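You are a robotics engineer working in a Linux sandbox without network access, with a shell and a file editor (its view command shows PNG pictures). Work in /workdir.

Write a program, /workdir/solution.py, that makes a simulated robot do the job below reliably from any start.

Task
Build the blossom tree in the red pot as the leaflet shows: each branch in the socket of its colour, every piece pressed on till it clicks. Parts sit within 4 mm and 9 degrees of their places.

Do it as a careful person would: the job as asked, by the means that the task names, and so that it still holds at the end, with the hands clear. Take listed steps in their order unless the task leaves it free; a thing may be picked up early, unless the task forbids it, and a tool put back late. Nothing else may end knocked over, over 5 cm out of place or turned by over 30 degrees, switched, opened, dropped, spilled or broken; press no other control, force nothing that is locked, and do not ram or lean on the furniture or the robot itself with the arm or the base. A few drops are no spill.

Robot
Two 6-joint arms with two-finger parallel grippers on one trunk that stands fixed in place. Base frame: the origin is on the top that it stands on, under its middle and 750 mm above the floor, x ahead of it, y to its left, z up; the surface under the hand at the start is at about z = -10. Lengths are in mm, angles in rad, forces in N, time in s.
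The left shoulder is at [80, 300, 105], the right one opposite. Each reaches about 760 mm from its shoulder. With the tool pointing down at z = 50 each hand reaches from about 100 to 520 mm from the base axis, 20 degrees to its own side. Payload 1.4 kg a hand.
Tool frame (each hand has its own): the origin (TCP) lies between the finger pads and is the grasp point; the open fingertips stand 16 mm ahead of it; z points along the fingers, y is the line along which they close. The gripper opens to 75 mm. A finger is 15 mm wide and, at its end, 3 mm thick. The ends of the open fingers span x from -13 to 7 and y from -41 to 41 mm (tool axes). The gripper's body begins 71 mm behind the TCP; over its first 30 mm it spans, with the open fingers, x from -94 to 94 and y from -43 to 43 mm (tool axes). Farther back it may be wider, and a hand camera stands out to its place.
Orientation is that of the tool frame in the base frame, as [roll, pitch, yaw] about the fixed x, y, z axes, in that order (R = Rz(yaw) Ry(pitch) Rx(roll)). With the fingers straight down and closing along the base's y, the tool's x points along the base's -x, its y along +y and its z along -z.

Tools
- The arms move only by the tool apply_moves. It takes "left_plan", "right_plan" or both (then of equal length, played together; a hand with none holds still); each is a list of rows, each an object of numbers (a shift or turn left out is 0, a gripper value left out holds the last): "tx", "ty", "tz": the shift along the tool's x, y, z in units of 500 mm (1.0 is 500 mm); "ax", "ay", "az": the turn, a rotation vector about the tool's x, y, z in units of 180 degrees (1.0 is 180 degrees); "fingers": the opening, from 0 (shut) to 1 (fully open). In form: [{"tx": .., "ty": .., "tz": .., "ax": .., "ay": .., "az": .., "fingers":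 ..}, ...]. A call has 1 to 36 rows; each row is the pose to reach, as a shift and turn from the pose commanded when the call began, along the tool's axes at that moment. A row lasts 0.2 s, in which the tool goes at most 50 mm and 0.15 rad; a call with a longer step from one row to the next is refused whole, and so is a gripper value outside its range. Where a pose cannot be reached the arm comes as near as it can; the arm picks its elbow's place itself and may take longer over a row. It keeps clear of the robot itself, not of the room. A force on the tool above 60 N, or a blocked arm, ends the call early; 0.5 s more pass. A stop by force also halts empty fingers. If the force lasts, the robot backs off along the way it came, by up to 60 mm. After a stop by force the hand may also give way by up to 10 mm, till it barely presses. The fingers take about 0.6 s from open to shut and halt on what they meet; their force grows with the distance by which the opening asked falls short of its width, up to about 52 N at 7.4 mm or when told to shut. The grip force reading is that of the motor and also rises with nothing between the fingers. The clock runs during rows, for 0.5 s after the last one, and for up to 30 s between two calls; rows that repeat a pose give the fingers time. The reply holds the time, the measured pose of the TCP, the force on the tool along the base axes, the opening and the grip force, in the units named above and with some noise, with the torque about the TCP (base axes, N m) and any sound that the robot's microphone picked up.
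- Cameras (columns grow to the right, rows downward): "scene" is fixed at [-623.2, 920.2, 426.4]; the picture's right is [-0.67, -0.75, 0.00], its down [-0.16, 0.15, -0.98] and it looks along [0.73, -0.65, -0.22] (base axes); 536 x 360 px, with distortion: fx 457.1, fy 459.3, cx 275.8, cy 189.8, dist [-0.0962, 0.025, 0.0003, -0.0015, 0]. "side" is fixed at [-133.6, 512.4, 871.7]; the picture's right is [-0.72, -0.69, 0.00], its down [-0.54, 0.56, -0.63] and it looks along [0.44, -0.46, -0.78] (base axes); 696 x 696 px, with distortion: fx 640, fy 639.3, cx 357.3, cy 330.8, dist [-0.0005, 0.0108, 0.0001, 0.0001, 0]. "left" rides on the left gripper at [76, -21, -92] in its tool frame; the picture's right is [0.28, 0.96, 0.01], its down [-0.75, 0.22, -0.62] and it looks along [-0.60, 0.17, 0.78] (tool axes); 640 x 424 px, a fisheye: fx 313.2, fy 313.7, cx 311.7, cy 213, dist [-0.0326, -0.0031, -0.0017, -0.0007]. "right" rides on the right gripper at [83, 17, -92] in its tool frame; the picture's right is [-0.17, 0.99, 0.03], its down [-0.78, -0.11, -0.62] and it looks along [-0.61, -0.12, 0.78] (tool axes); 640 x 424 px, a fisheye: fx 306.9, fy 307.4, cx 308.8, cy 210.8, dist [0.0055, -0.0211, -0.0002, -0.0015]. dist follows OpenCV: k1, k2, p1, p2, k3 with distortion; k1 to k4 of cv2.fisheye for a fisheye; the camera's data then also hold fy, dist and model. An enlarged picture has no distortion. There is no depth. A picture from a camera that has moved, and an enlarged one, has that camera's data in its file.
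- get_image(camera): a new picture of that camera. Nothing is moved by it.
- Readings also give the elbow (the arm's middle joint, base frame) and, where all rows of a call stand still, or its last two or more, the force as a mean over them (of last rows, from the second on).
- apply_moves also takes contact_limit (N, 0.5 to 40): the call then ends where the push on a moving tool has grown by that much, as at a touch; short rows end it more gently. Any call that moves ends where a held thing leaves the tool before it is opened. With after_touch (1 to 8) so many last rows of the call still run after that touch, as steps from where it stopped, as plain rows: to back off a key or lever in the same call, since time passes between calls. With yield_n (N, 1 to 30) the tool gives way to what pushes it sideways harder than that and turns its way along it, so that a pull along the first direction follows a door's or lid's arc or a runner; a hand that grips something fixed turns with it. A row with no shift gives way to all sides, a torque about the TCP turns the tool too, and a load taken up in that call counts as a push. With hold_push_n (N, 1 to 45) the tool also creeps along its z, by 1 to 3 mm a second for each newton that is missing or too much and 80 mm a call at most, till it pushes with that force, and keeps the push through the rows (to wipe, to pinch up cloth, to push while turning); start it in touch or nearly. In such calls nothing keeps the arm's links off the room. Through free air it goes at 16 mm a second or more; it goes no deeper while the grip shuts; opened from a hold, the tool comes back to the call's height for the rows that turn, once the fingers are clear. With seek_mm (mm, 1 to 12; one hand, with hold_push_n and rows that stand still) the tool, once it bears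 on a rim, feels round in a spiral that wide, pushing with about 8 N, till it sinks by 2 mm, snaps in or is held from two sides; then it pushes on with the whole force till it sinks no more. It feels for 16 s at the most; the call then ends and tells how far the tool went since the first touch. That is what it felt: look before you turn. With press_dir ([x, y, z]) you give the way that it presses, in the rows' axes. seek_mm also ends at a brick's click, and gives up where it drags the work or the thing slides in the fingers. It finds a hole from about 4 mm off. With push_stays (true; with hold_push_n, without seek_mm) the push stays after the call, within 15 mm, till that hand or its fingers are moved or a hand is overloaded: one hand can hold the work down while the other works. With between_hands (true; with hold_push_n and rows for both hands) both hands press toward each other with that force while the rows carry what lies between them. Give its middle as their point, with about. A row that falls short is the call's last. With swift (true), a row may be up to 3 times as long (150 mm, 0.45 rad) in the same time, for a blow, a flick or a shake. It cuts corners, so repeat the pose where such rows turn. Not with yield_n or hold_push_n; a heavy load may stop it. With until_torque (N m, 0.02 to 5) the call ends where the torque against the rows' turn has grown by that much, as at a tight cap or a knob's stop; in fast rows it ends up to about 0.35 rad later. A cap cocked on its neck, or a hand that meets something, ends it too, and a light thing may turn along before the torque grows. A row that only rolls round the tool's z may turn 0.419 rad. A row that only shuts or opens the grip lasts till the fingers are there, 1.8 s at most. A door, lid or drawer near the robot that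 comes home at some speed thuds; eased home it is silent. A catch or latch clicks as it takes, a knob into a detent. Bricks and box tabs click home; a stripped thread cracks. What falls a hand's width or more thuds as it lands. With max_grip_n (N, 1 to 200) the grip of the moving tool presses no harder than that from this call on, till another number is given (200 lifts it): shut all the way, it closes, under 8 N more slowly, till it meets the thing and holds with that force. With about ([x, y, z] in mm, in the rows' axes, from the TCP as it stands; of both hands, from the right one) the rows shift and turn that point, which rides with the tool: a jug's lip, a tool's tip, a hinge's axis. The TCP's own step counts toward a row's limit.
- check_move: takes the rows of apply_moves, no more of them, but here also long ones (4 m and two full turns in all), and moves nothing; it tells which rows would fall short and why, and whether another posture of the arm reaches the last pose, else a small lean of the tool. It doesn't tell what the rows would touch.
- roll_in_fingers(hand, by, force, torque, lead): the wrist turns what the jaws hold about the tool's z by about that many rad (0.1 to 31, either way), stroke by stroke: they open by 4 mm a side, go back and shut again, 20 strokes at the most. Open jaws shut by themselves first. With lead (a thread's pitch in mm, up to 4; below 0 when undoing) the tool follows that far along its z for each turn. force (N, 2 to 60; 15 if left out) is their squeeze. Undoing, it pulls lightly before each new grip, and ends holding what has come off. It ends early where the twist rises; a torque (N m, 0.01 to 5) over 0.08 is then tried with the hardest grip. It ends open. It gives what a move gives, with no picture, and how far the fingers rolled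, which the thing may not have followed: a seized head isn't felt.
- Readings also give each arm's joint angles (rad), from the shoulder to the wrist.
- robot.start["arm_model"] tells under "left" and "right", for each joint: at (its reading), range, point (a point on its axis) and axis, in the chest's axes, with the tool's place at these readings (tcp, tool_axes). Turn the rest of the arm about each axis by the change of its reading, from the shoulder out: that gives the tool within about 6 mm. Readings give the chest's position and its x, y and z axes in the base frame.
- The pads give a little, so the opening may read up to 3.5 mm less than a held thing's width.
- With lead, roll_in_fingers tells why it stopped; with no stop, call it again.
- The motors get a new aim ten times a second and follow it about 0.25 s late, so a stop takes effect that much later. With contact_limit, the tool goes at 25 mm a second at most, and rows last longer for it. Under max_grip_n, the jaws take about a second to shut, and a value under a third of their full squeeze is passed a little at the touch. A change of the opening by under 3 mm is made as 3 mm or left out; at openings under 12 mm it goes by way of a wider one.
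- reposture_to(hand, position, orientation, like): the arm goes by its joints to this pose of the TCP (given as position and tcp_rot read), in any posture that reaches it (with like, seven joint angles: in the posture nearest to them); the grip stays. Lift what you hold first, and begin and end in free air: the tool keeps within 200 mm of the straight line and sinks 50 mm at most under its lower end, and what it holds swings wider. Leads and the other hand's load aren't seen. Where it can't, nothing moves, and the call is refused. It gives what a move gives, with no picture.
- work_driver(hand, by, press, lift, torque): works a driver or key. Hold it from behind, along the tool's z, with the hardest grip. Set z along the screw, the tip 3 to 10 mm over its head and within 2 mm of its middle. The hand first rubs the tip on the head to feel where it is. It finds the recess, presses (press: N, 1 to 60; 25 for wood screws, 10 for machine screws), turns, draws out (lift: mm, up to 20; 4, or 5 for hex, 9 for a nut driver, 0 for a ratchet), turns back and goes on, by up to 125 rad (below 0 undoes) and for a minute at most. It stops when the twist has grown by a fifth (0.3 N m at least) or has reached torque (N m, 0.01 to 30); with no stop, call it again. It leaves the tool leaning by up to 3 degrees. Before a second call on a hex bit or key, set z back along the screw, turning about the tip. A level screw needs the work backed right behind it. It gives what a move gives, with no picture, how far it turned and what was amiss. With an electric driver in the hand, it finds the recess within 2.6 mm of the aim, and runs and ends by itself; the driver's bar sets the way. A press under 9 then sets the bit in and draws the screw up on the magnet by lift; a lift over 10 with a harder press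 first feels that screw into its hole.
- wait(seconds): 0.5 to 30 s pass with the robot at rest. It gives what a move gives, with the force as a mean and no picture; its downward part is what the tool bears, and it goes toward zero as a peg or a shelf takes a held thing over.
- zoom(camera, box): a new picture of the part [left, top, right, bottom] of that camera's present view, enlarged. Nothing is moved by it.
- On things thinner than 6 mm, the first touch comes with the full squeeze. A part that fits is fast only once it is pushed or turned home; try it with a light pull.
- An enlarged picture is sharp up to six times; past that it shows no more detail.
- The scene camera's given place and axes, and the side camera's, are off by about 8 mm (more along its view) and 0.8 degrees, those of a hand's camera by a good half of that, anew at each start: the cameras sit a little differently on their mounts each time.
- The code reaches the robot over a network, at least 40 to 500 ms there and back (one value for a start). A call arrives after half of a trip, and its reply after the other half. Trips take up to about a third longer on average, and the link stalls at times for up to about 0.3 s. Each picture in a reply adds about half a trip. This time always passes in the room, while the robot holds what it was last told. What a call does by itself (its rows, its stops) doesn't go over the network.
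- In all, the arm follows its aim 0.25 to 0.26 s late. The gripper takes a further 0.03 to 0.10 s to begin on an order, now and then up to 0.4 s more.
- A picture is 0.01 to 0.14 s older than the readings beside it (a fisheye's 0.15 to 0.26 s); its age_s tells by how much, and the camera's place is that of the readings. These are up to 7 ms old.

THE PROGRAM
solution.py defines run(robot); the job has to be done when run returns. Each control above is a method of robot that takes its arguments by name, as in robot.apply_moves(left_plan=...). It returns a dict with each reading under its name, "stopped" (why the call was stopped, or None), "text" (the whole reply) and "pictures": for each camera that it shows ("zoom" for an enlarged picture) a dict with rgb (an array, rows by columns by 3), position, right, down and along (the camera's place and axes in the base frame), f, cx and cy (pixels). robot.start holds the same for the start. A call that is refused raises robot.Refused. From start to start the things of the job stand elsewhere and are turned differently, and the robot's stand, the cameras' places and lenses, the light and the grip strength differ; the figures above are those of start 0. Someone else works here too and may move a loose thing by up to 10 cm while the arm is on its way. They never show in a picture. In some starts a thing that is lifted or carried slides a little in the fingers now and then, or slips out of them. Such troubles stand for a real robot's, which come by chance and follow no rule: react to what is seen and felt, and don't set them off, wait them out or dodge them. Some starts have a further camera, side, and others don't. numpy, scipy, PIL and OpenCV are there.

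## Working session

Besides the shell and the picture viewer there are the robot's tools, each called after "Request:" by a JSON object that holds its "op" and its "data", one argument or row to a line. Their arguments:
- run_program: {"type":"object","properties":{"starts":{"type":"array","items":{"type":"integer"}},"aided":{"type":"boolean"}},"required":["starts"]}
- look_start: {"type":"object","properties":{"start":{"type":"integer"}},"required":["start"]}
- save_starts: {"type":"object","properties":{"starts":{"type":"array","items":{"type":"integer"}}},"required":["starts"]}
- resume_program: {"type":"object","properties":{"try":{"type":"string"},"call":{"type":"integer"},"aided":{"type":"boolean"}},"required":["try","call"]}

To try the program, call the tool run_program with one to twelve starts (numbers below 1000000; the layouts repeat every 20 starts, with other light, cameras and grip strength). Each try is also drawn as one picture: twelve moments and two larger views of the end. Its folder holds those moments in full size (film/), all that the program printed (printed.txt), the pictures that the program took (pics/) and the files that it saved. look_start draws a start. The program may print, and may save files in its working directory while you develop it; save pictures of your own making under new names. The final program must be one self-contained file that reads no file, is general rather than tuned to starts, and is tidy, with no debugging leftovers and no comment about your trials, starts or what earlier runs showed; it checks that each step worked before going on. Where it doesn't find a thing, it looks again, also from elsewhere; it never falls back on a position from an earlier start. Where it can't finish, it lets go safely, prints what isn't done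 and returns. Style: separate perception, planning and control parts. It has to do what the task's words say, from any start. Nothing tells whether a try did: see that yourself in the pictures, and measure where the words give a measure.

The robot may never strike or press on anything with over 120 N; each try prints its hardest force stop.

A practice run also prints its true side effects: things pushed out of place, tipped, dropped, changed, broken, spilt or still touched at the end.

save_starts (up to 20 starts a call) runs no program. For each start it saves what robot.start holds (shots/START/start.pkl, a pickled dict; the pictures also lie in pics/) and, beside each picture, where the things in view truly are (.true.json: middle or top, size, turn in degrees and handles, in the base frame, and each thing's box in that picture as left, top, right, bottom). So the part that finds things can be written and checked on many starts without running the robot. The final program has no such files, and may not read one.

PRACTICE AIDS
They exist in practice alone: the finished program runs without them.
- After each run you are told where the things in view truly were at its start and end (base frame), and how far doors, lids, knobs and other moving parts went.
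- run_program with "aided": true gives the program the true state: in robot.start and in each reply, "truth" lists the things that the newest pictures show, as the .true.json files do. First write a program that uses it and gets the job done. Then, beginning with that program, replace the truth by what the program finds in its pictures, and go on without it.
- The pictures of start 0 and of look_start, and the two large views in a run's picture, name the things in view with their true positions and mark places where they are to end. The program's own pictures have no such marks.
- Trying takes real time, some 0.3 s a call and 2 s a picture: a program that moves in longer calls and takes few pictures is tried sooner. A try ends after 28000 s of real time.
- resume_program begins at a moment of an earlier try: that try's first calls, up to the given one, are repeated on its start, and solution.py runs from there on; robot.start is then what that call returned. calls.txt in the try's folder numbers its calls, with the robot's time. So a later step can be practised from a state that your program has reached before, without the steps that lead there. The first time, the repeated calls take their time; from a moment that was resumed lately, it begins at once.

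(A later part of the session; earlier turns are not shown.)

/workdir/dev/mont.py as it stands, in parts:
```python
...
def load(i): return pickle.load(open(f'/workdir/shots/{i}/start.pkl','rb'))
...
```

View /workdir/view/side_0.png

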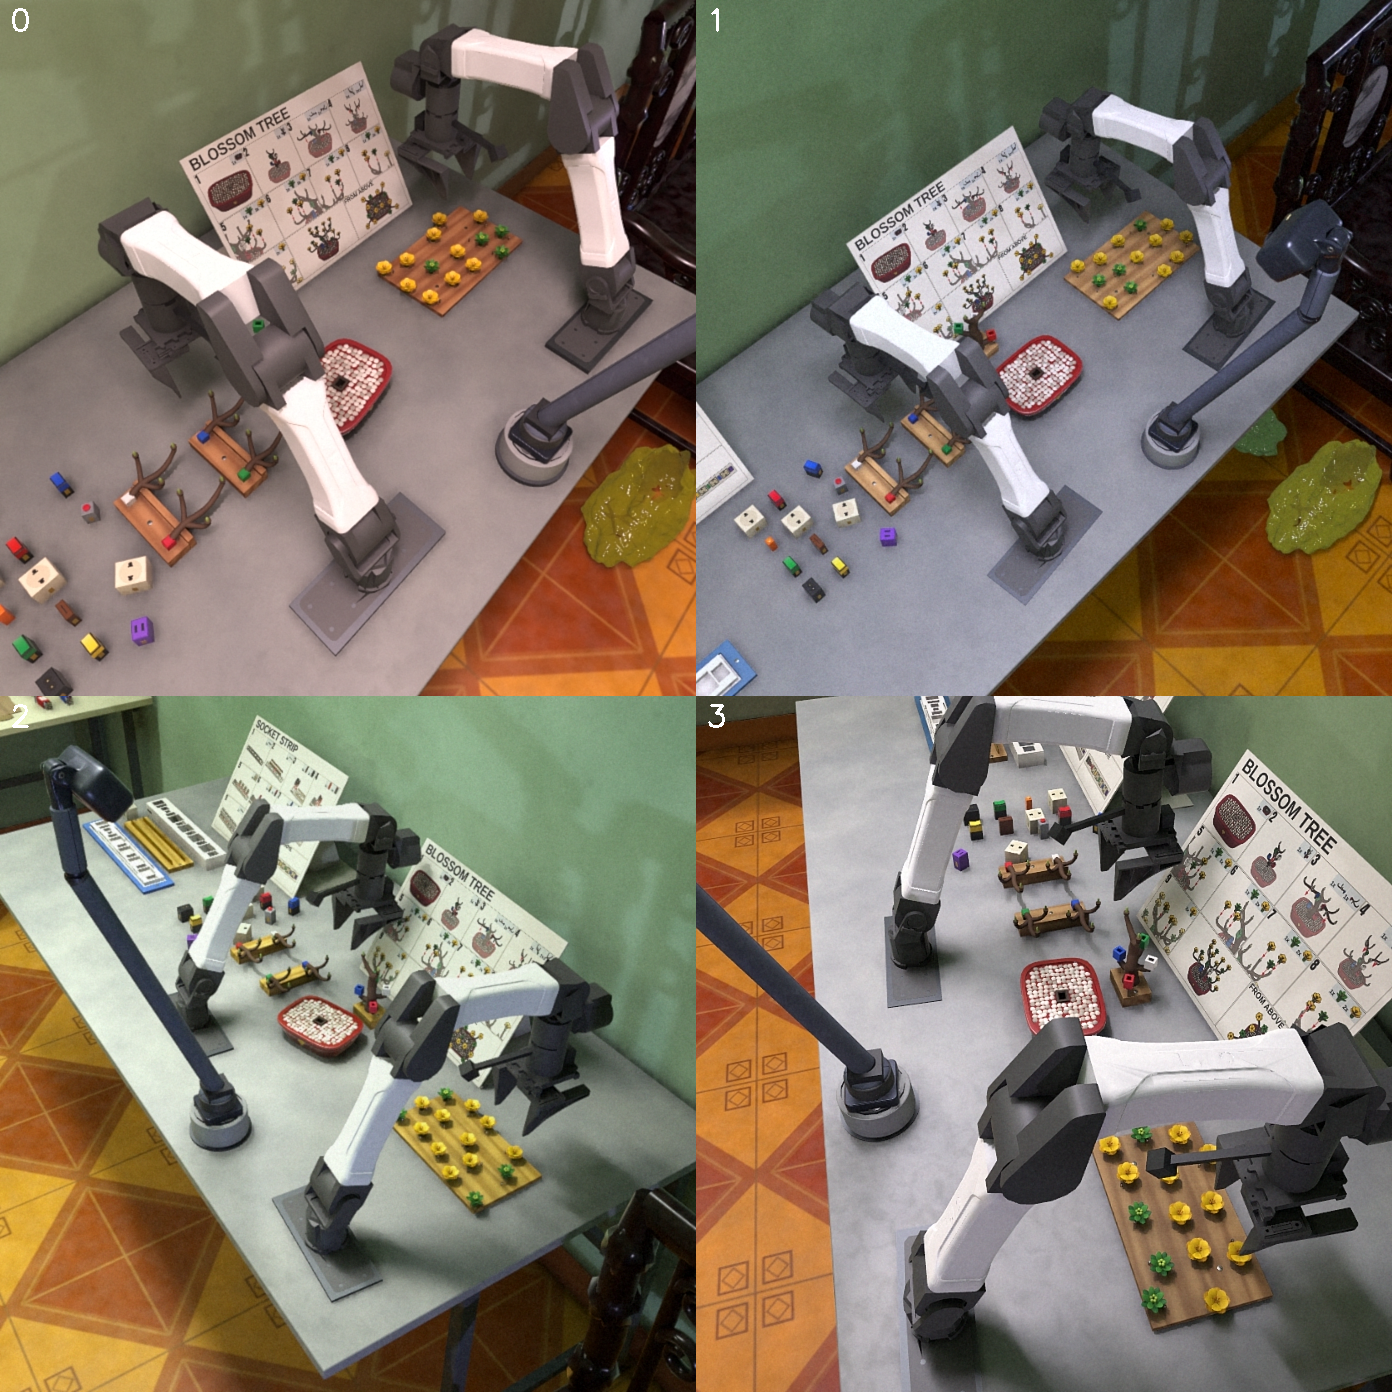

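View /workdir/view/side_4.png

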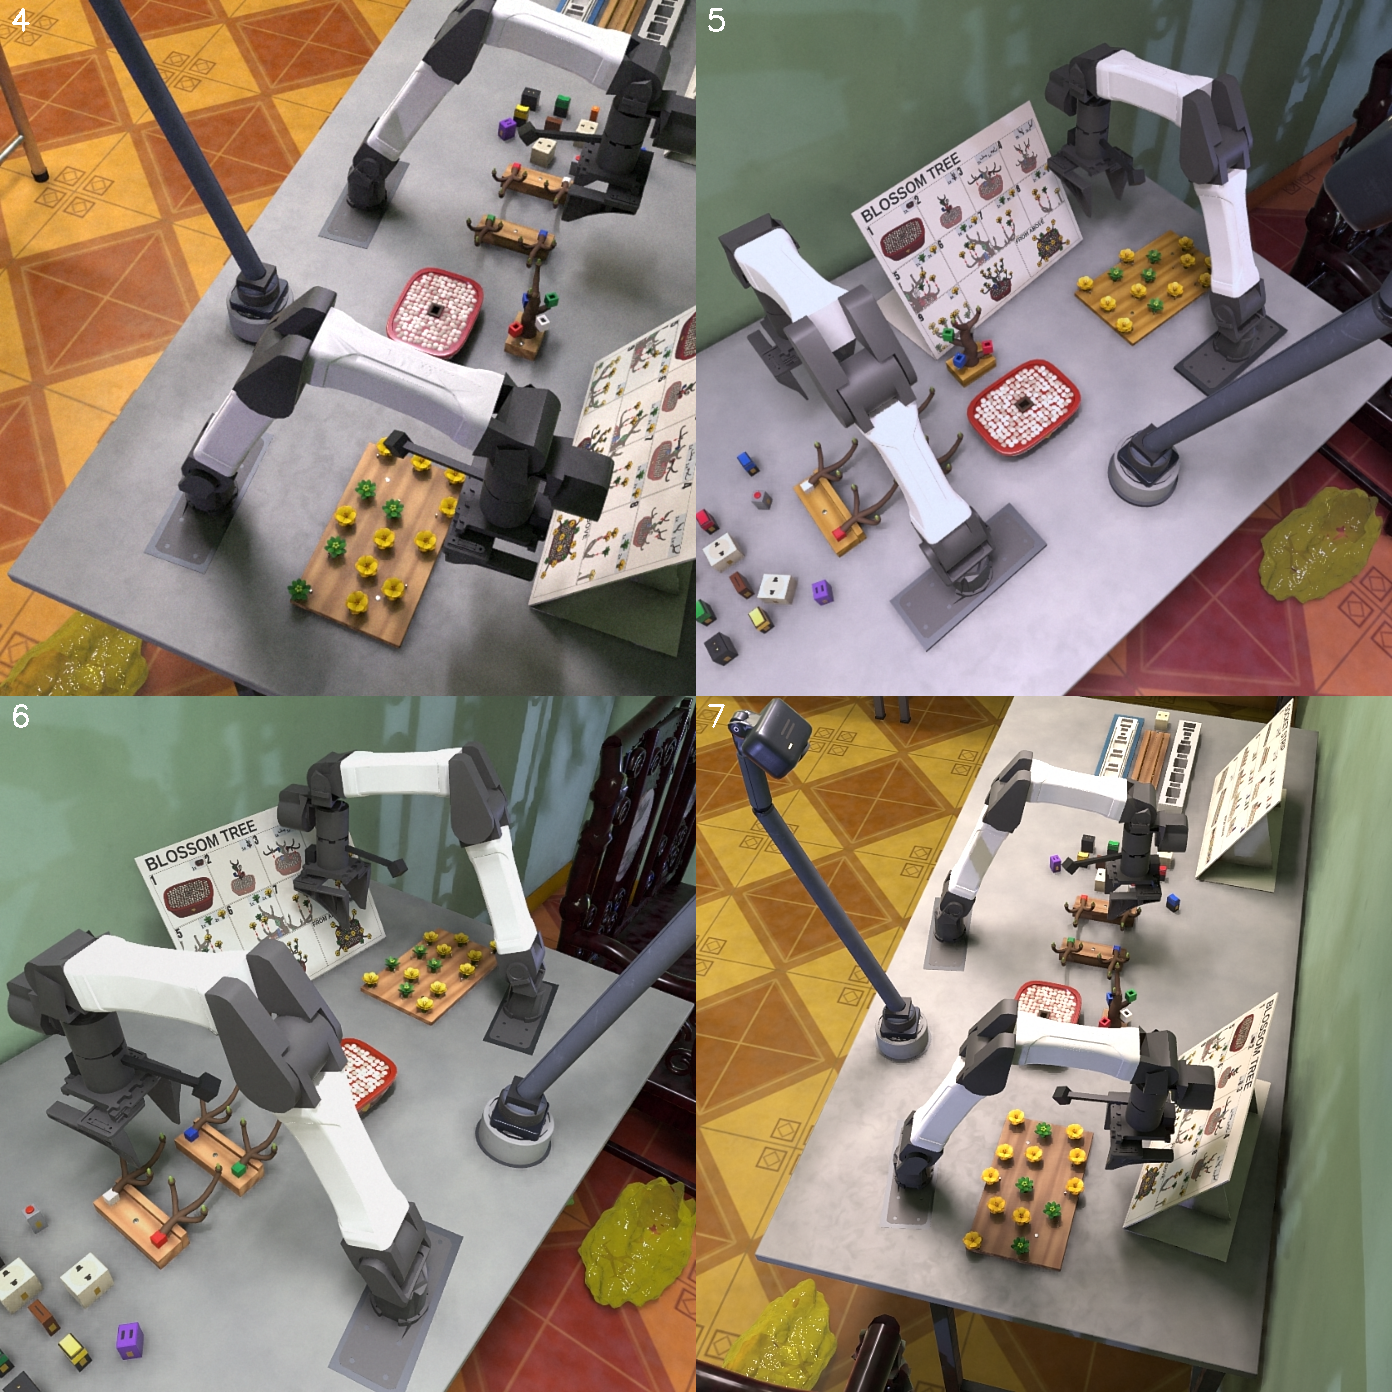

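```bash
cd /workdir; cat > dev/tr.py <<'E'
import json,collections
for i in range(20):
    T={}
    for c in ['scene','left','right','side']:
        for t in json.load(open(f'shots/{i}/pics/000_{c}.true.json'))['things']:
            T[(t['name'],tuple(t['centre']))]=t
    print('start',i,dict(collections.Counter(k[0] for k in T if 'branch' not in k[0])))
    for t in T.values():
        if 'blossom' in t['name'] or 'sprig' in t['name']: continue
        print('   ',t['name'][:10],t['centre'],t['size'],t['yaw'],t['tilt'],t['foot_top_z'],{k:v for k,v in t.items() if k not in('name','centre','size','yaw','tilt','foot_top_z','box')})
    b=[t for t in T.values() if 'blossom' in t['name'] or 'sprig' in t['name']]
    print('    bl',b[0]['size'],b[0]['foot_top_z'],min(t['centre'][0] for t in b),max(t['centre'][0] for t in b),min(t['centre'][1] for t in b),max(t['centre'][1] for t in b))
E
python3 dev/tr.py | sed 's/\.0//g'
```

```text
start 0 {'tree trunk': 1, 'yellow blossom': 8, 'green leaf sprig': 3}
    tree trunk [414, 143, 73] [76, 59, 159] -88 0 [-6, 153] {}
    red banded [276, 419, 30] [106, 63, 68] -60 1 [-5, 65] {}
    blue bande [373, 289, 30] [102, 60, 68] 67 1 [-5, 65] {}
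    white band [369, 429, 30] [74, 83, 68] -136 1 [-5, 65] {}
    green band [280, 294, 30] [73, 76, 68] 140 1 [-5, 65] {}
    bl [30, 29, 23] [0, 22] 280 426 -357 -118
start 1 {'tree trunk': 1, 'yellow blossom': 8, 'green leaf sprig': 3}
    tree trunk [419, 71, 82] [77, 59, 160] -96 0 [2, 163] {}
    red banded [317, 362, 39] [107, 63, 69] -68 1 [4, 74] {}
    blue bande [397, 221, 39] [103, 60, 69] 59 1 [4, 74] {}
    white band [411, 360, 39] [74, 84, 69] -144 1 [4, 74] {}
    green band [304, 238, 39] [74, 77, 69] 132 1 [4, 74] {}
    bl [30, 29, 23] [8, 31] 234 383 -423 -212
start 2 {'tree trunk': 1, 'yellow blossom': 8, 'green leaf sprig': 3}
    tree trunk [390, 158, 73] [72, 55, 149] -84 0 [-1, 148] {}
    red banded [236, 427, 33] [100, 59, 64] -56 1 [0, 66] {}
    blue bande [335, 304, 33] [96, 56, 64] 71 1 [0, 66] {}
    white band [322, 442, 33] [69, 78, 64] -132 1 [0, 66] {}
    green band [248, 302, 33] [68, 72, 64] 144 1 [0, 66] {}
    bl [28, 27, 21] [4, 26] 288 414 -352 -129
start 3 {'tree trunk': 1, 'yellow blossom': 8, 'green leaf sprig': 3}
    tree trunk [403, 156, 78] [73, 56, 152] -85 0 [2, 154] {}
    red banded [253, 427, 37] [102, 60, 65] -57 1 [4, 71] {}
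    blue bande [352, 302, 37] [97, 57, 65] 70 1 [4, 71] {}
    white band [341, 441, 37] [71, 80, 65] -133 1 [4, 70] {}
    green band [263, 302, 37] [70, 73, 65] 143 1 [3, 70] {}
    bl [29, 27, 22] [8, 29] 299 424 -352 -122
start 4 {'tree trunk': 1, 'yellow blossom': 8, 'green leaf sprig': 3}
    tree trunk [394, 94, 78] [73, 56, 151] -93 0 [3, 154] {}
    red banded [283, 383, 37] [101, 60, 65] -65 1 [4, 71] {}
    blue bande [363, 246, 37] [97, 57, 65] 62 1 [4, 71] {}
    white band [371, 385, 37] [70, 79, 65] -141 1 [4, 70] {}
    green band [275, 258, 37] [69, 73, 65] 135 1 [4, 70] {}
    bl [29, 27, 21] [8, 30] 228 367 -396 -168
start 5 {'tree trunk': 1, 'yellow blossom': 8, 'green leaf sprig': 3}
    tree trunk [344, 76, 78] [79, 61, 164] -92 0 [-4, 160] {}
    red banded [220, 358, 34] [110, 65, 70] -64 1 [-3, 70] {}
    blue bande [312, 224, 34] [105, 62, 70] 63 1 [-2, 70] {}
    white band [316, 363, 34] [76, 86, 70] -140 1 [-2, 70] {}
    green band [217, 234, 34] [75, 79, 70] 136 1 [-2, 70] {}
    bl [31, 29, 23] [3, 26] 186 333 -419 -177
start 6 {'tree trunk': 1, 'yellow blossom': 8, 'green leaf sprig': 3}
    tree trunk [402, 22, 86] [79, 61, 164] -103 0 [4, 168] {}
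    red banded [339, 324, 42] [110, 65, 70] -75 1 [5, 78] {}
    blue bande [402, 173, 42] [105, 62, 70] 52 1 [5, 78] {}
    white band [434, 309, 41] [76, 86, 70] -151 1 [5, 78] {}
    green band [310, 202, 41] [75, 79, 70] 125 1 [5, 78] {}
    bl [31, 30, 23] [10, 33] 152 333 -445 -233
start 7 {'tree trunk': 1, 'yellow blossom': 8, 'green leaf sprig': 3}
    tree trunk [417, 42, 88] [81, 62, 168] -101 0 [4, 172] {}
    red banded [338, 340, 42] [112, 66, 72] -73 1 [5, 80] {}
    blue bande [409, 192, 42] [107, 63, 72] 54 1 [5, 79] {}
    white band [436, 329, 42] [78, 88, 72] -149 1 [5, 79] {}
    green band [315, 218, 42] [77, 81, 72] 127 1 [5, 79] {}
    bl [32, 30, 24] [10, 34] 198 347 -443 -190
start 8 {'tree trunk': 1, 'yellow blossom': 8, 'green leaf sprig': 3}
    tree trunk [378, 207, 76] [72, 56, 150] -78 0 [0, 151] {}
    red banded [196, 457, 35] [101, 59, 64] -50 1 [2, 68] {}
    blue bande [309, 346, 35] [96, 57, 64] 77 1 [2, 68] {}
    white band [280, 482, 35] [70, 79, 64] -126 1 [2, 68] {}
    green band [221, 334, 35] [69, 72, 64] 150 1 [1, 68] {}
    bl [28, 27, 21] [6, 27] 310 448 -304 -64
start 9 {'tree trunk': 1, 'yellow blossom': 8, 'green leaf sprig': 3}
    tree trunk [396, 165, 74] [74, 57, 154] -86 0 [-3, 151] {}
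    red banded [246, 436, 32] [103, 61, 66] -58 1 [-2, 66] {}
    blue bande [346, 311, 32] [99, 58, 66] 69 1 [-2, 66] {}
    white band [335, 450, 32] [72, 81, 66] -134 1 [-2, 66] {}
    green band [255, 311, 32] [71, 74, 66] 142 1 [-2, 66] {}
    bl [29, 28, 22] [3, 24] 294 408 -345 -111
start 10 {'tree trunk': 1, 'yellow blossom': 8, 'green leaf sprig': 3}
    tree trunk [413, 132, 84] [79, 61, 164] -91 0 [2, 166] {}
    red banded [288, 414, 39] [110, 65, 70] -63 1 [2, 76] {}
    blue bande [381, 279, 39] [105, 62, 70] 64 1 [3, 76] {}
    white band [384, 419, 39] [76, 86, 70] -139 1 [3, 75] {}
    green band [285, 289, 39] [76, 79, 70] 137 1 [3, 75] {}
    bl [31, 30, 23] [8, 31] 253 401 -378 -135
start 11 {'tree trunk': 1, 'yellow blossom': 8, 'green leaf sprig': 3}
    tree trunk [364, 218, 81] [78, 60, 163] -76 0 [0, 163] {}
    red banded [167, 456, 37] [109, 64, 70] -47 1 [1, 73] {}
    blue bande [292, 351, 37] [104, 62, 70] 80 1 [1, 73] {}
    white band [258, 486, 37] [76, 85, 70] -123 1 [1, 73] {}
    green band [198, 335, 37] [75, 78, 70] 153 1 [1, 73] {}
    bl [31, 29, 23] [6, 29] 312 451 -307 -51
start 12 {'tree trunk': 1, 'yellow blossom': 8, 'green leaf sprig': 3}
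    tree trunk [385, 192, 74] [76, 59, 159] -81 0 [-6, 153] {}
    red banded [211, 447, 31] [106, 63, 68] -53 1 [-4, 66] {}
    blue bande [324, 332, 31] [102, 60, 68] 74 1 [-4, 66] {}
    white band [302, 469, 31] [74, 83, 68] -129 1 [-4, 65] {}
    green band [231, 324, 30] [73, 76, 68] 147 1 [-5, 65] {}
    bl [30, 29, 23] [0, 23] 310 433 -317 -75
start 13 {'tree trunk': 1, 'yellow blossom': 8, 'green leaf sprig': 3}
    tree trunk [383, 175, 73] [72, 56, 150] -85 0 [-2, 148] {}
    red banded [234, 447, 32] [101, 59, 64] -57 1 [-1, 65] {}
    blue bande [332, 322, 32] [96, 57, 64] 70 1 [-1, 65] {}
    white band [321, 461, 32] [70, 79, 64] -133 1 [-1, 65] {}
    green band [244, 322, 32] [69, 72, 64] 143 1 [-1, 65] {}
    bl [28, 27, 21] [3, 25] 283 398 -311 -101
start 14 {'tree trunk': 1, 'yellow blossom': 8, 'green leaf sprig': 3}
    tree trunk [397, 119, 78] [77, 59, 160] -93 0 [-2, 158] {}
    red banded [282, 406, 35] [107, 63, 68] -65 1 [0, 70] {}
    blue bande [368, 269, 35] [102, 60, 68] 62 1 [0, 70] {}
    white band [376, 408, 35] [74, 84, 68] -141 1 [0, 70] {}
    green band [275, 281, 35] [73, 77, 68] 135 1 [0, 70] {}
    bl [30, 29, 23] [4, 27] 228 366 -387 -149
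start 15 {'tree trunk': 1, 'yellow blossom': 8, 'green leaf sprig': 3}
    tree trunk [379, 181, 81] [75, 57, 155] -82 0 [3, 158] {}
    red banded [211, 441, 39] [104, 61, 67] -54 1 [5, 73] {}
    blue bande [320, 323, 39] [100, 59, 67] 73 1 [5, 73] {}
    white band [300, 461, 39] [72, 81, 67] -130 1 [4, 73] {}
    green band [229, 317, 38] [71, 75, 67] 146 1 [4, 73] {}
    bl [29, 28, 22] [9, 31] 299 431 -318 -100
start 16 {'tree trunk': 1, 'yellow blossom': 8, 'green leaf sprig': 3}
    tree trunk [383, 197, 80] [74, 57, 153] -80 0 [3, 157] {}
    red banded [208, 452, 38] [103, 60, 66] -52 1 [5, 72] {}
    blue bande [319, 337, 38] [98, 58, 66] 75 1 [5, 72] {}
    white band [295, 475, 38] [71, 80, 66] -128 1 [4, 72] {}
    green band [230, 329, 38] [70, 74, 66] 148 1 [4, 72] {}
    bl [29, 28, 22] [9, 31] 306 448 -310 -79
start 17 {'tree trunk': 1, 'yellow blossom': 8, 'green leaf sprig': 3}
    tree trunk [368, 191, 76] [75, 58, 156] -82 0 [-2, 154] {}
    red banded [200, 450, 34] [104, 61, 67] -54 1 [0, 68] {}
    blue bande [309, 332, 34] [100, 59, 67] 73 1 [0, 68] {}
    white band [289, 470, 34] [72, 82, 67] -130 1 [-1, 68] {}
    green band [218, 326, 34] [72, 75, 67] 147 1 [-1, 68] {}
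    bl [29, 28, 22] [4, 26] 283 417 -316 -76
start 18 {'tree trunk': 1, 'yellow blossom': 8, 'green leaf sprig': 3}
    tree trunk [376, 220, 75] [73, 56, 152] -77 0 [-1, 151] {}
    red banded [189, 467, 34] [102, 60, 65] -49 1 [0, 67] {}
    blue bande [305, 357, 34] [97, 57, 65] 78 1 [0, 67] {}
    white band [274, 493, 33] [71, 80, 65] -125 1 [0, 67] {}
    green band [216, 345, 33] [70, 73, 65] 151 1 [0, 67] {}
    bl [29, 27, 22] [4, 26] 315 453 -276 -48
start 19 {'tree trunk': 1, 'yellow blossom': 8, 'green leaf sprig': 3}
    tree trunk [418, 78, 72] [72, 55, 150] -101 0 [-3, 147] {}
    red banded [349, 380, 32] [100, 59, 64] -73 1 [-1, 65] {}
    blue bande [409, 233, 32] [96, 56, 64] 54 1 [-1, 64] {}
    white band [436, 369, 31] [69, 78, 64] -149 1 [-1, 64] {}
    green band [324, 257, 31] [69, 72, 64] 127 1 [-2, 64] {}
    bl [28, 27, 21] [3, 24] 188 337 -396 -174
```

View /workdir/view/side_8.png

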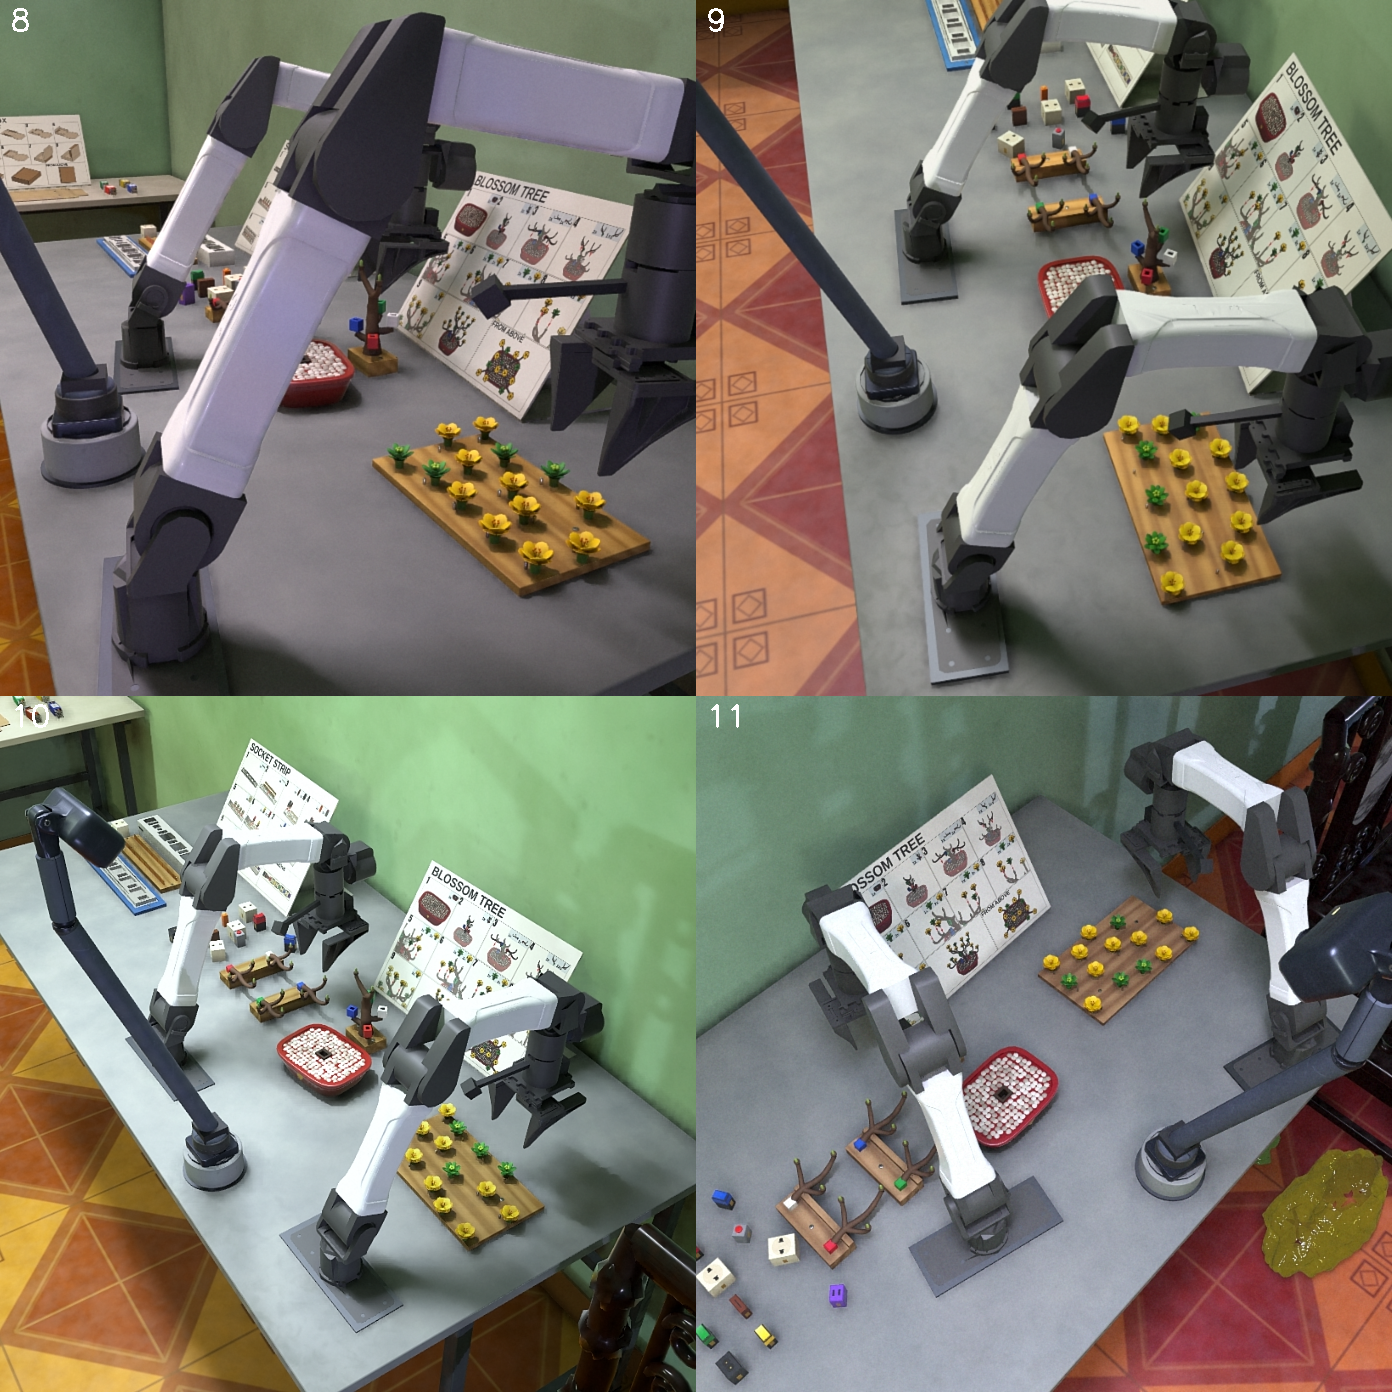

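```bash
cd /workdir; cat > solution.py <<'E'
import numpy as np, cv2, time
def run(robot):
    print(dir(robot))
    print(robot.start.get('truth'))
    for cam,box in [('side',[150,95,390,335]),('side',[235,300,315,380]),('side',[90,430,200,540]),('side',[375,220,505,350]),('side',[265,345,395,475])]:
        t=time.time()
        r=robot.zoom(camera=cam,box=box)
        print(time.time()-t, r.keys(), r['text'])
        print({k:(v if k!='rgb' else v.shape) for k,v in r['pictures']['zoom'].items()})
    t=time.time()
    r=robot.apply_moves(left_plan=[{'tz':0.0}])
    print(time.time()-t, r.keys(), r['text'], r['pictures'].keys())
    t=time.time()
    r=robot.get_image(camera='left')
    print(time.time()-t, r.keys(), r['text'], r['pictures'].keys())
    r=robot.check_move(left_plan=[{'tz':-0.1},{'tz':-0.9}])
    print(r)
E
```

```text
(no output)
```

Request:
{"op": "run_program", "data": {
  "starts": [5],
  "aided": true
}}

```text
start 5: the program ran to its end; ended at 3 s after 8 calls; force stops 0; side effects: none; picture: runs/002_start5/film.png
truly, at the start (base frame, mm): tree trunk middle [344.0, 76.0, 78.0], turned -92.0 degrees; red banded branch middle [220.0, 358.0, 34.0], turned -64.0 degrees; blue banded branch middle [312.0, 224.0, 34.0], turned 63.0 degrees; white banded branch middle [316.0, 363.0, 34.0], turned -140.0 degrees; green banded branch middle [217.0, 234.0, 34.0], turned 136.0 degrees; yellow blossom middle [215.0, -177.0, 14.0], turned -107.0 degrees; yellow blossom middle [186.0, -374.0, 14.0], turned -85.0 degrees; yellow blossom middle [211.0, -311.0, 14.0], turned -88.0 degrees; yellow blossom middle [276.0, -419.0, 14.0], turned -76.0 degrees; green leaf sprig middle [295.0, -345.0, 14.0], turned -101.0 degrees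; yellow blossom middle [270.0, -191.0, 14.0], turned -85.0 degrees; yellow blossom middle [243.0, -385.0, 14.0], turned -90.0 degrees; green leaf sprig middle [268.0, -300.0, 14.0], turned -98.0 degrees; yellow blossom middle [333.0, -194.0, 14.0], turned -90.0 degrees; yellow blossom middle [208.0, -417.0, 14.0], turned -81.0 degrees; green leaf sprig middle [208.0, -255.0, 14.0], turned -96.0 degrees
truly, at the end (base frame, mm): tree trunk middle [344.0, 76.0, 78.0], turned -92.0 degrees; red banded branch middle [220.0, 358.0, 34.0], turned -64.0 degrees; blue banded branch middle [312.0, 224.0, 34.0], turned 63.0 degrees; white banded branch middle [316.0, 363.0, 34.0], turned -140.0 degrees; green banded branch middle [217.0, 234.0, 34.0], turned 136.0 degrees; yellow blossom middle [215.0, -177.0, 14.0], turned -107.0 degrees; yellow blossom middle [186.0, -374.0, 14.0], turned -85.0 degrees; yellow blossom middle [211.0, -311.0, 14.0], turned -88.0 degrees; yellow blossom middle [276.0, -419.0, 14.0], turned -76.0 degrees; green leaf sprig middle [295.0, -345.0, 14.0], turned -101.0 degrees; yellow blossom middle [270.0, -191.0, 14.0], turned -85.0 degrees; yellow blossom middle [243.0, -385.0, 14.0], turned -90.0 degrees; green leaf sprig middle [268.0, -300.0, 14.0], turned -98.0 degrees; yellow blossom middle [333.0, -194.0, 14.0], turned -90.0 degrees; yellow blossom middle [208.0, -417.0, 14.0], turned -81.0 degrees; green leaf sprig middle [208.0, -255.0, 14.0], turned -96.0 degrees
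t pose from here)', 'left hand would fall short': 'row 1, 2 (row 1: joint 4 at its end (1 is at the shoulder); short by 18.0 mm and 0.0 rad; no clear posture reaches the last pose from here)', 'truth': [{'name': 'tree trunk', 'centre': [344.0, 76.0, 78.0], 'size': [79.0, 61.0, 164.0], 'yaw': -92.0, 'tilt': 0, 'foot_top_z': [-4.0, 160.0]}, {'name': 'red banded branch', 'centre': [220.0, 358.0, 34.0], 'size': [110.0, 65.0, 70.0], 'yaw': -64.0, 'tilt': 1, 'foot_top_z': [-3.0, 70.0]}, {'name': 'blue banded branch', 'centre': [312.0, 224.0, 34.0], 'size': [105.0, 62.0, 70.0], 'yaw': 63.0, 'tilt': 1, 'foot_top_z': [-2.0, 70.0]}, {'name': 'white banded branch', 'centre': [316.0, 363.0, 34.0], 'size': [76.0, 86.0, 70.0], 'yaw': -140.0, 'tilt': 1, 'foot_top_z': [-2.0, 70.0]}, {'name': 'green banded branch', 'centre': [217.0, 234.0, 34.0], 'size': [75.0, 79.0, 70.0], 'yaw': 136.0, 'tilt': 1, 'foot_top_z': [-2.0, 70.0]}, {'name': 'yellow blossom', 'centre': [215.0, -177.0, 14.0], 'size': [31.0, 29.0, 23.0], 'yaw': -107.0, 'tilt': 0, 'foot_top_z': [3.0, 26.0]}, {'name': 'yellow blossom', 'centre': [186.0, -374.0, 14.0], 'size': [31.0, 29.0, 23.0], 'yaw': -85.0, 'tilt': 0, 'foot_top_z': [3.0, 26.0]}, {'name': 'yellow blossom', 'centre': [211.0, -311.0, 14.0], 'size': [31.0, 29.0, 23.0], 'yaw': -88.0, 'tilt': 0, 'foot_top_z': [3.0, 26.0]}, {'name': 'yellow blossom', 'centre': [276.0, -419.0, 14.0], 'size': [31.0, 29.0, 23.0], 'yaw': -76.0, 'tilt': 0, 'foot_top_z': [3.0, 26.0]}, {'name': 'green leaf sprig', 'centre': [295.0, -345.0, 14.0], 'size': [31.0, 29.0, 23.0], 'yaw': -101.0, 'tilt': 0, 'foot_top_z': [3.0, 26.0]}, {'name': 'yellow blossom', 'centre': [270.0, -191.0, 14.0], 'size': [31.0, 29.0, 23.0], 'yaw': -85.0, 'tilt': 0, 'foot_top_z': [3.0, 26.0]}, {'name': 'yellow blossom',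 'centre': [243.0, -385.0, 14.0], 'size': [31.0, 29.0, 23.0], 'yaw': -90.0, 'tilt': 0, 'foot_top_z': [3.0, 26.0]}, {'name': 'green leaf sprig', 'centre': [268.0, -300.0, 14.0], 'size': [31.0, 29.0, 23.0], 'yaw': -98.0, 'tilt': 0, 'foot_top_z': [3.0, 26.0]}, {'name': 'yellow blossom', 'centre': [333.0, -194.0, 14.0], 'size': [31.0, 29.0, 23.0], 'yaw': -90.0, 'tilt': 0, 'foot_top_z': [3.0, 26.0]}, {'name': 'yellow blossom', 'centre': [208.0, -417.0, 14.0], 'size': [31.0, 29.0, 23.0], 'yaw': -81.0, 'tilt': 0, 'foot_top_z': [3.0, 26.0]}, {'name': 'green leaf sprig', 'centre': [208.0, -255.0, 14.0], 'size': [31.0, 29.0, 23.0], 'yaw': -96.0, 'tilt': 0, 'foot_top_z': [3.0, 26.0]}], 'pictures': {}}
```

```bash
cd /workdir; ls -R runs/002_start5; cut -c1-700 runs/002_start5/printed.txt | grep -v "^\[{'name" | head -80; cat runs/002_start5/calls.txt
```

```text
runs/002_start5:
calls.txt
film
film.png
pics
printed.txt
solution.py

runs/002_start5/film:
00_0s.png
01_0s.png
02_0s.png
03_0s.png
04_0s.png
05_0s.png
06_3s.png
07_3s.png
08_3s.png
09_3s.png
10_3s.png
11_3s.png

runs/002_start5/pics:
000_left.json
000_left.png
000_right.json
000_right.png
000_scene.json
000_scene.png
000_side.json
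000_side.png
001_zoom.json
001_zoom.png
002_zoom.json
002_zoom.png
003_zoom.json
003_zoom.png
004_zoom.json
004_zoom.png
005_zoom.json
005_zoom.png
007_left.json
007_left.png
['Refused', '__class__', '__copy__', '__deepcopy__', '__delattr__', '__dict__', '__dir__', '__doc__', '__eq__', '__firstlineno__', '__format__', '__ge__', '__getattr__', '__getattribute__', '__getstate__', '__gt__', '__hash__', '__init__', '__init_subclass__', '__le__', '__lt__', '__module__', '__ne__', '__new__', '__reduce__', '__reduce_ex__', '__repr__', '__setattr__', '__sizeof__', '__static_attributes__', '__str__', '__subclasshook__', '__weakref__', '_answer', '_n', 'start']
1.3235764503479004 dict_keys(['stopped', 'text', '2.89 times; it has an f, cx and cy of its own', 'truth', 'pictures']) 2.89 times; it has an f, cx and cy of its own
{'position': array([-209.9,  404.2,  912.4]), 'right': array([-0.664 , -0.7477,  0.    ]), 'down': array([-0.6081,  0.54  , -0.5818]), 'along': array([ 0.4351, -0.3863, -0.8133]), 'f': 1820.9, 'cx': 568.3, 'cy': 746.9, 'age_s': 0.058, 'rgb': (696, 696, 3)}
0.6851546764373779 dict_keys(['stopped', 'text', '8.69 times; it has an f, cx and cy of its own', 'truth', 'pictures']) 8.69 times; it has an f, cx and cy of its own
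{'position': array([-209.9,  404.2,  912.4]), 'right': array([-0.664 , -0.7477,  0.    ]), 'down': array([-0.6081,  0.54  , -0.5818]), 'along': array([ 0.4351, -0.3863, -0.8133]), 'f': 5479.2, 'cx': 964.5, 'cy': 459.9, 'age_s': 0.062, 'rgb': (696, 696, 3)}
0.6928648948669434 dict_keys(['stopped', 'text', '6.26 times; it has an f, cx and cy of its own', 'truth', 'pictures']) 6.26 times; it has an f, cx and cy of its own
{'position': array([-209.9,  404.2,  912.4]), 'right': array([-0.664 , -0.7477,  0.    ]), 'down': array([-0.6081,  0.54  , -0.5818]), 'along': array([ 0.4351, -0.3863, -0.8133]), 'f': 3947.6, 'cx': 1611.0, 'cy': -481.4, 'age_s': 0.096, 'rgb': (696, 696, 3)}
0.6921846866607666 dict_keys(['stopped', 'text', '5.34 times; it has an f, cx and cy of its own', 'truth', 'pictures']) 5.34 times; it has an f, cx and cy of its own
{'position': array([-209.9,  404.2,  912.4]), 'right': array([-0.664 , -0.7477,  0.    ]), 'down': array([-0.6081,  0.54  , -0.5818]), 'along': array([ 0.4351, -0.3863, -0.8133]), 'f': 3369.2, 'cx': -155.7, 'cy': 710.5, 'age_s': 0.044, 'rgb': (696, 696, 3)}
0.7338817119598389 dict_keys(['stopped', 'text', '5.34 times; it has an f, cx and cy of its own', 'truth', 'pictures']) 5.34 times; it has an f, cx and cy of its own
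{'position': array([-209.9,  404.2,  912.4]), 'right': array([-0.664 , -0.7477,  0.    ]), 'down': array([-0.6081,  0.54  , -0.5818]), 'along': array([ 0.4351, -0.3863, -0.8133]), 'f': 3369.2, 'cx': 433.1, 'cy': 42.8, 'age_s': 0.058, 'rgb': (696, 696, 3)}
0.46790266036987305 dict_keys(['stopped', 'text', 'time', 'left_position', 'left_tcp_rot', 'left_contact_force', 'left_mean force', 'left_torque', 'left_opening', 'left_gripper_force', 'left_joint angles', 'left_elbow', 'right_position', 'right_tcp_rot', 'right_contact_force', 'right_mean force', 'right_torque', 'right_opening', 'right_gripper_force', 'right_joint angles', 'right_elbow', "left joints allow a turn about the tool's z of", 'chest position', 'chest axes', 'truth', 'pictures']) time: 2.2
left_position: [396.5, 296.6, 116.4]
left_tcp_rot: [-3.138, -0.016, -3.141]
left_contact_force: [0.5, -0.6, -0.5]
left_mean force: [0.11, -0.41, -0.35]
left_torque: [0.02, 0.0, 0.03]
left_opening: 75.0
left_gripper_force: 0.0
left_joint angles: [0.007, 0.44, 0.0, 1.323, 1.395, 1.567, 0.007]
left_elbow: [192.1, 299.1, 344.0]
right_position: [396.2, -296.2, 121.7]
right_tcp_rot: [3.138, -0.028, -3.14]
right_contact_force: [-0.3, -0.6, 1.2]
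right_mean force: [0.29, 0.45, -0.01]
right_torque: [0.0, -0.01, -0.01]
right_opening: 75.0
right_gripper_force: 0.1
right_joint angles: [0.009, 0.452, 0.0, 1.288, 1.429, 1.566, 0.005]
right_elbow: [195.0, -299.2, 343.2]
left joints allow a turn about the tool's z of: [2.094, -2.094]
chest position: [-0.1, -0.0, 105.2]
chest axes: [[1.0, 0.0, 0.0], [0.0, 1.0, 0.0], [0.0, 0.0, 1.0]] dict_keys([])
0.8584229946136475 dict_keys(['stopped', 'text', 'taken', 'truth', 'pictures']) taken dict_keys(['left'])
{'stopped': None, 'text': 'left hand would fall short: row 1, 2 (row 1: joint 4 at its end (1 is at the shoulder); short by 18.0 mm and 0.0 rad; no clear posture reaches the last pose from here)', 'left hand would fall short': 'row 1, 2 (row 1: joint 4 at its end (1 is at the shoulder); short by 18.0 mm and 0.0 rad; no clear posture reaches the last pose from here)', 'truth': [{'name': 'tree trunk', 'centre': [344.0, 76.0, 78.0], 'size': [79.0, 61.0, 164.0], 'yaw': -92.0, 'tilt': 0, 'foot_top_z': [-4.0, 160.0]}, {'name': 'red banded branch', 'centre': [220.0, 358.0, 34.0], 'size': [110.0, 65.0, 70.0], 'yaw': -64.0, 'tilt': 1, 'foot_top_z': [-3.0, 70.0]}, {'name': 'blue banded branch', 'centr
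1 0.1 s zoom
2 0.4 s zoom
3 0.7 s zoom
4 1.0 s zoom
5 1.3 s zoom
6 2.2 s apply_moves
7 2.4 s get_image
8 2.7 s check_move
```

View /workdir/runs/002_start5/pics/001_zoom.png

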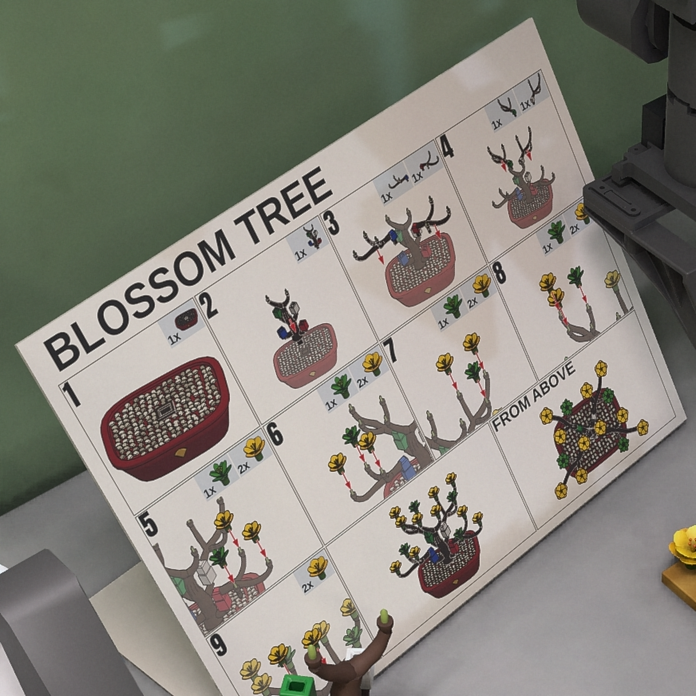

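```bash
cd /workdir; cat > dev/m.py <<'E'
import sys,cv2,numpy as np
# usage: m.py out cols width files...
out,cols,w=sys.argv[1],int(sys.argv[2]),int(sys.argv[3]); fs=sys.argv[4:]
ims=[]
for f in fs:
    im=cv2.imread(f)
    s=w/im.shape[1]
    im=cv2.resize(im,None,fx=s,fy=s,interpolation=cv2.INTER_AREA if s<1 else cv2.INTER_CUBIC)
    cv2.putText(im,f.split('/')[-1][:-4],(4,14),0,0.5,(0,0,0),3);cv2.putText(im,f.split('/')[-1][:-4],(4,14),0,0.5,(255,255,255),1)
    ims.append(im)
rows=[]
for i in range(0,len(ims),cols):
    r=ims[i:i+cols]; h=max(x.shape[0] for x in r)
    R=np.zeros((h,w*cols,3),np.uint8)
    for j,x in enumerate(r): R[:x.shape[0],j*w:j*w+min(w,x.shape[1])]=x[:,:w]
    rows.append(R)
cv2.imwrite('/workdir/view/'+out+'.png',np.vstack(rows))
E
python3 dev/m.py a 2 696 runs/002_start5/pics/00[2-5]_zoom.png
```

```text
(no output)
```

View /workdir/view/a.png

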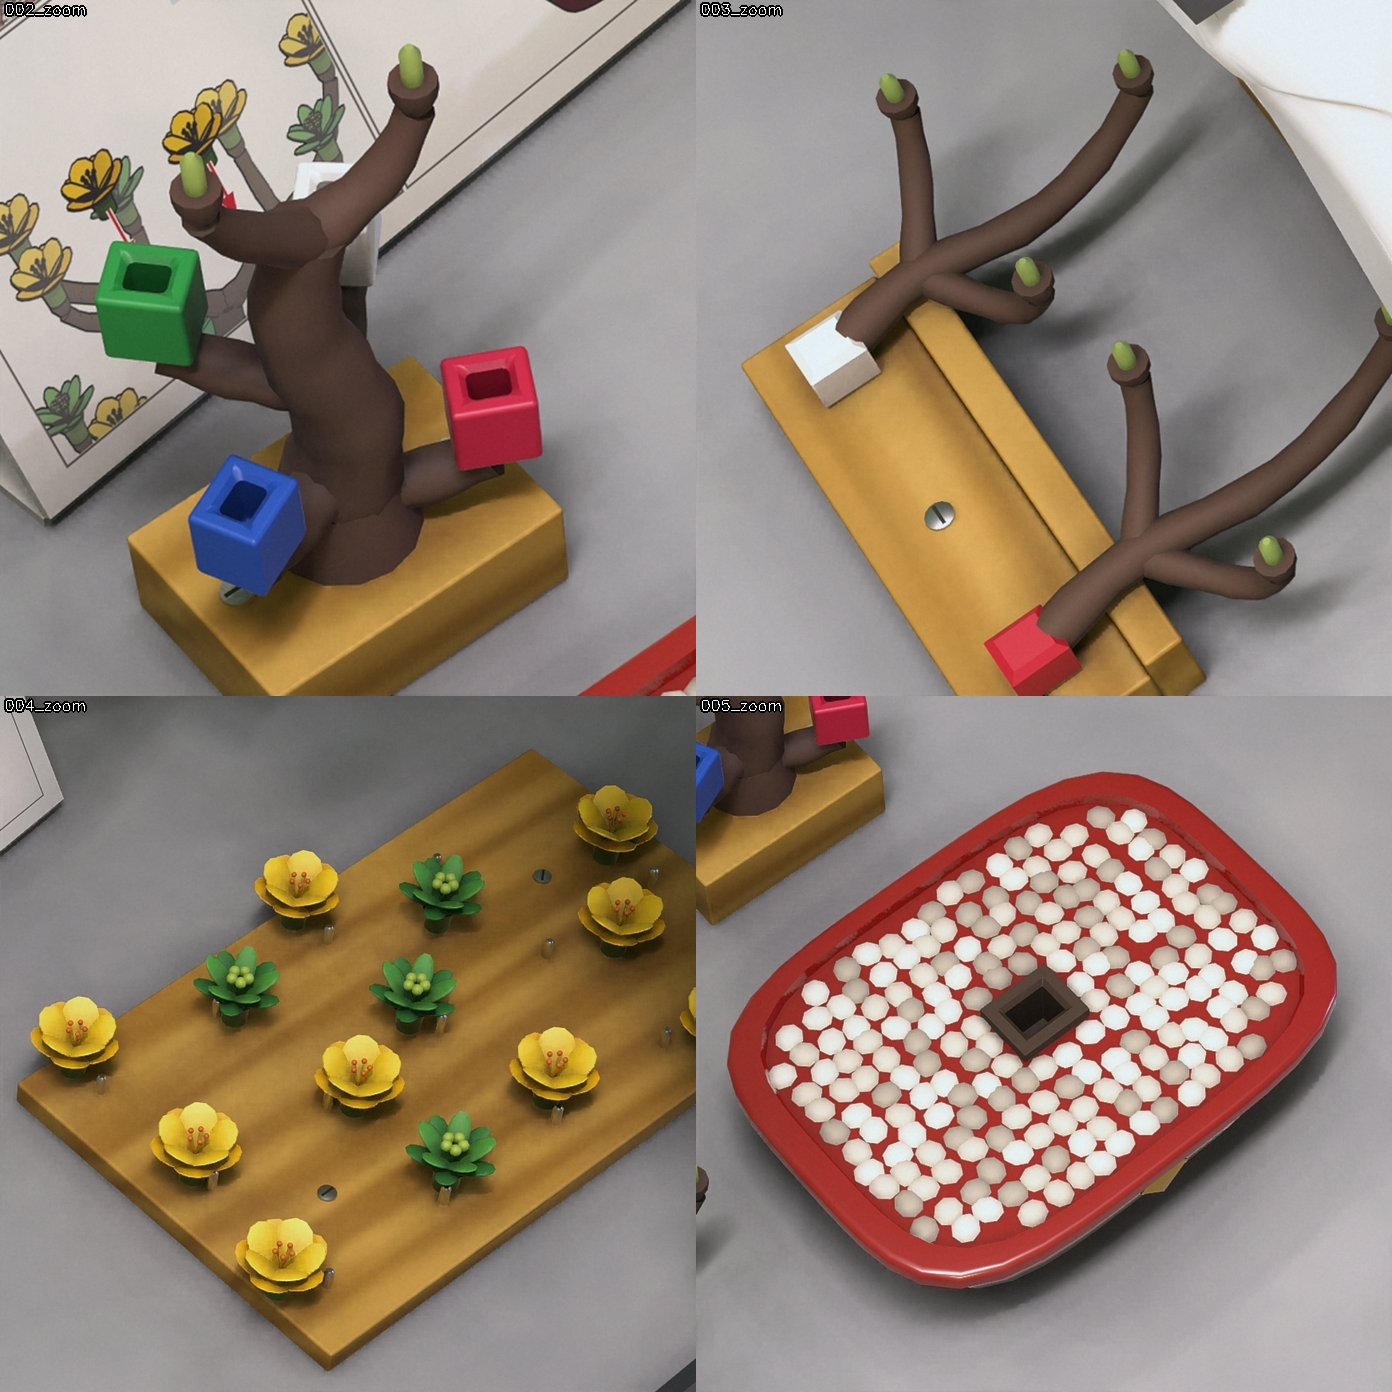

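```bash
cd /workdir; cat > solution.py <<'E'
import numpy as np, cv2, time, pickle
def run(robot):
    out=[]
    for x in (150,270):
        for y in (95,185,275):
            r=robot.zoom(camera='side',box=[x,y,x+122,y+122])
            out.append(r['pictures']['zoom'])
    pickle.dump(out,open('z.pkl','wb'))
E
```

```text
(no output)
```

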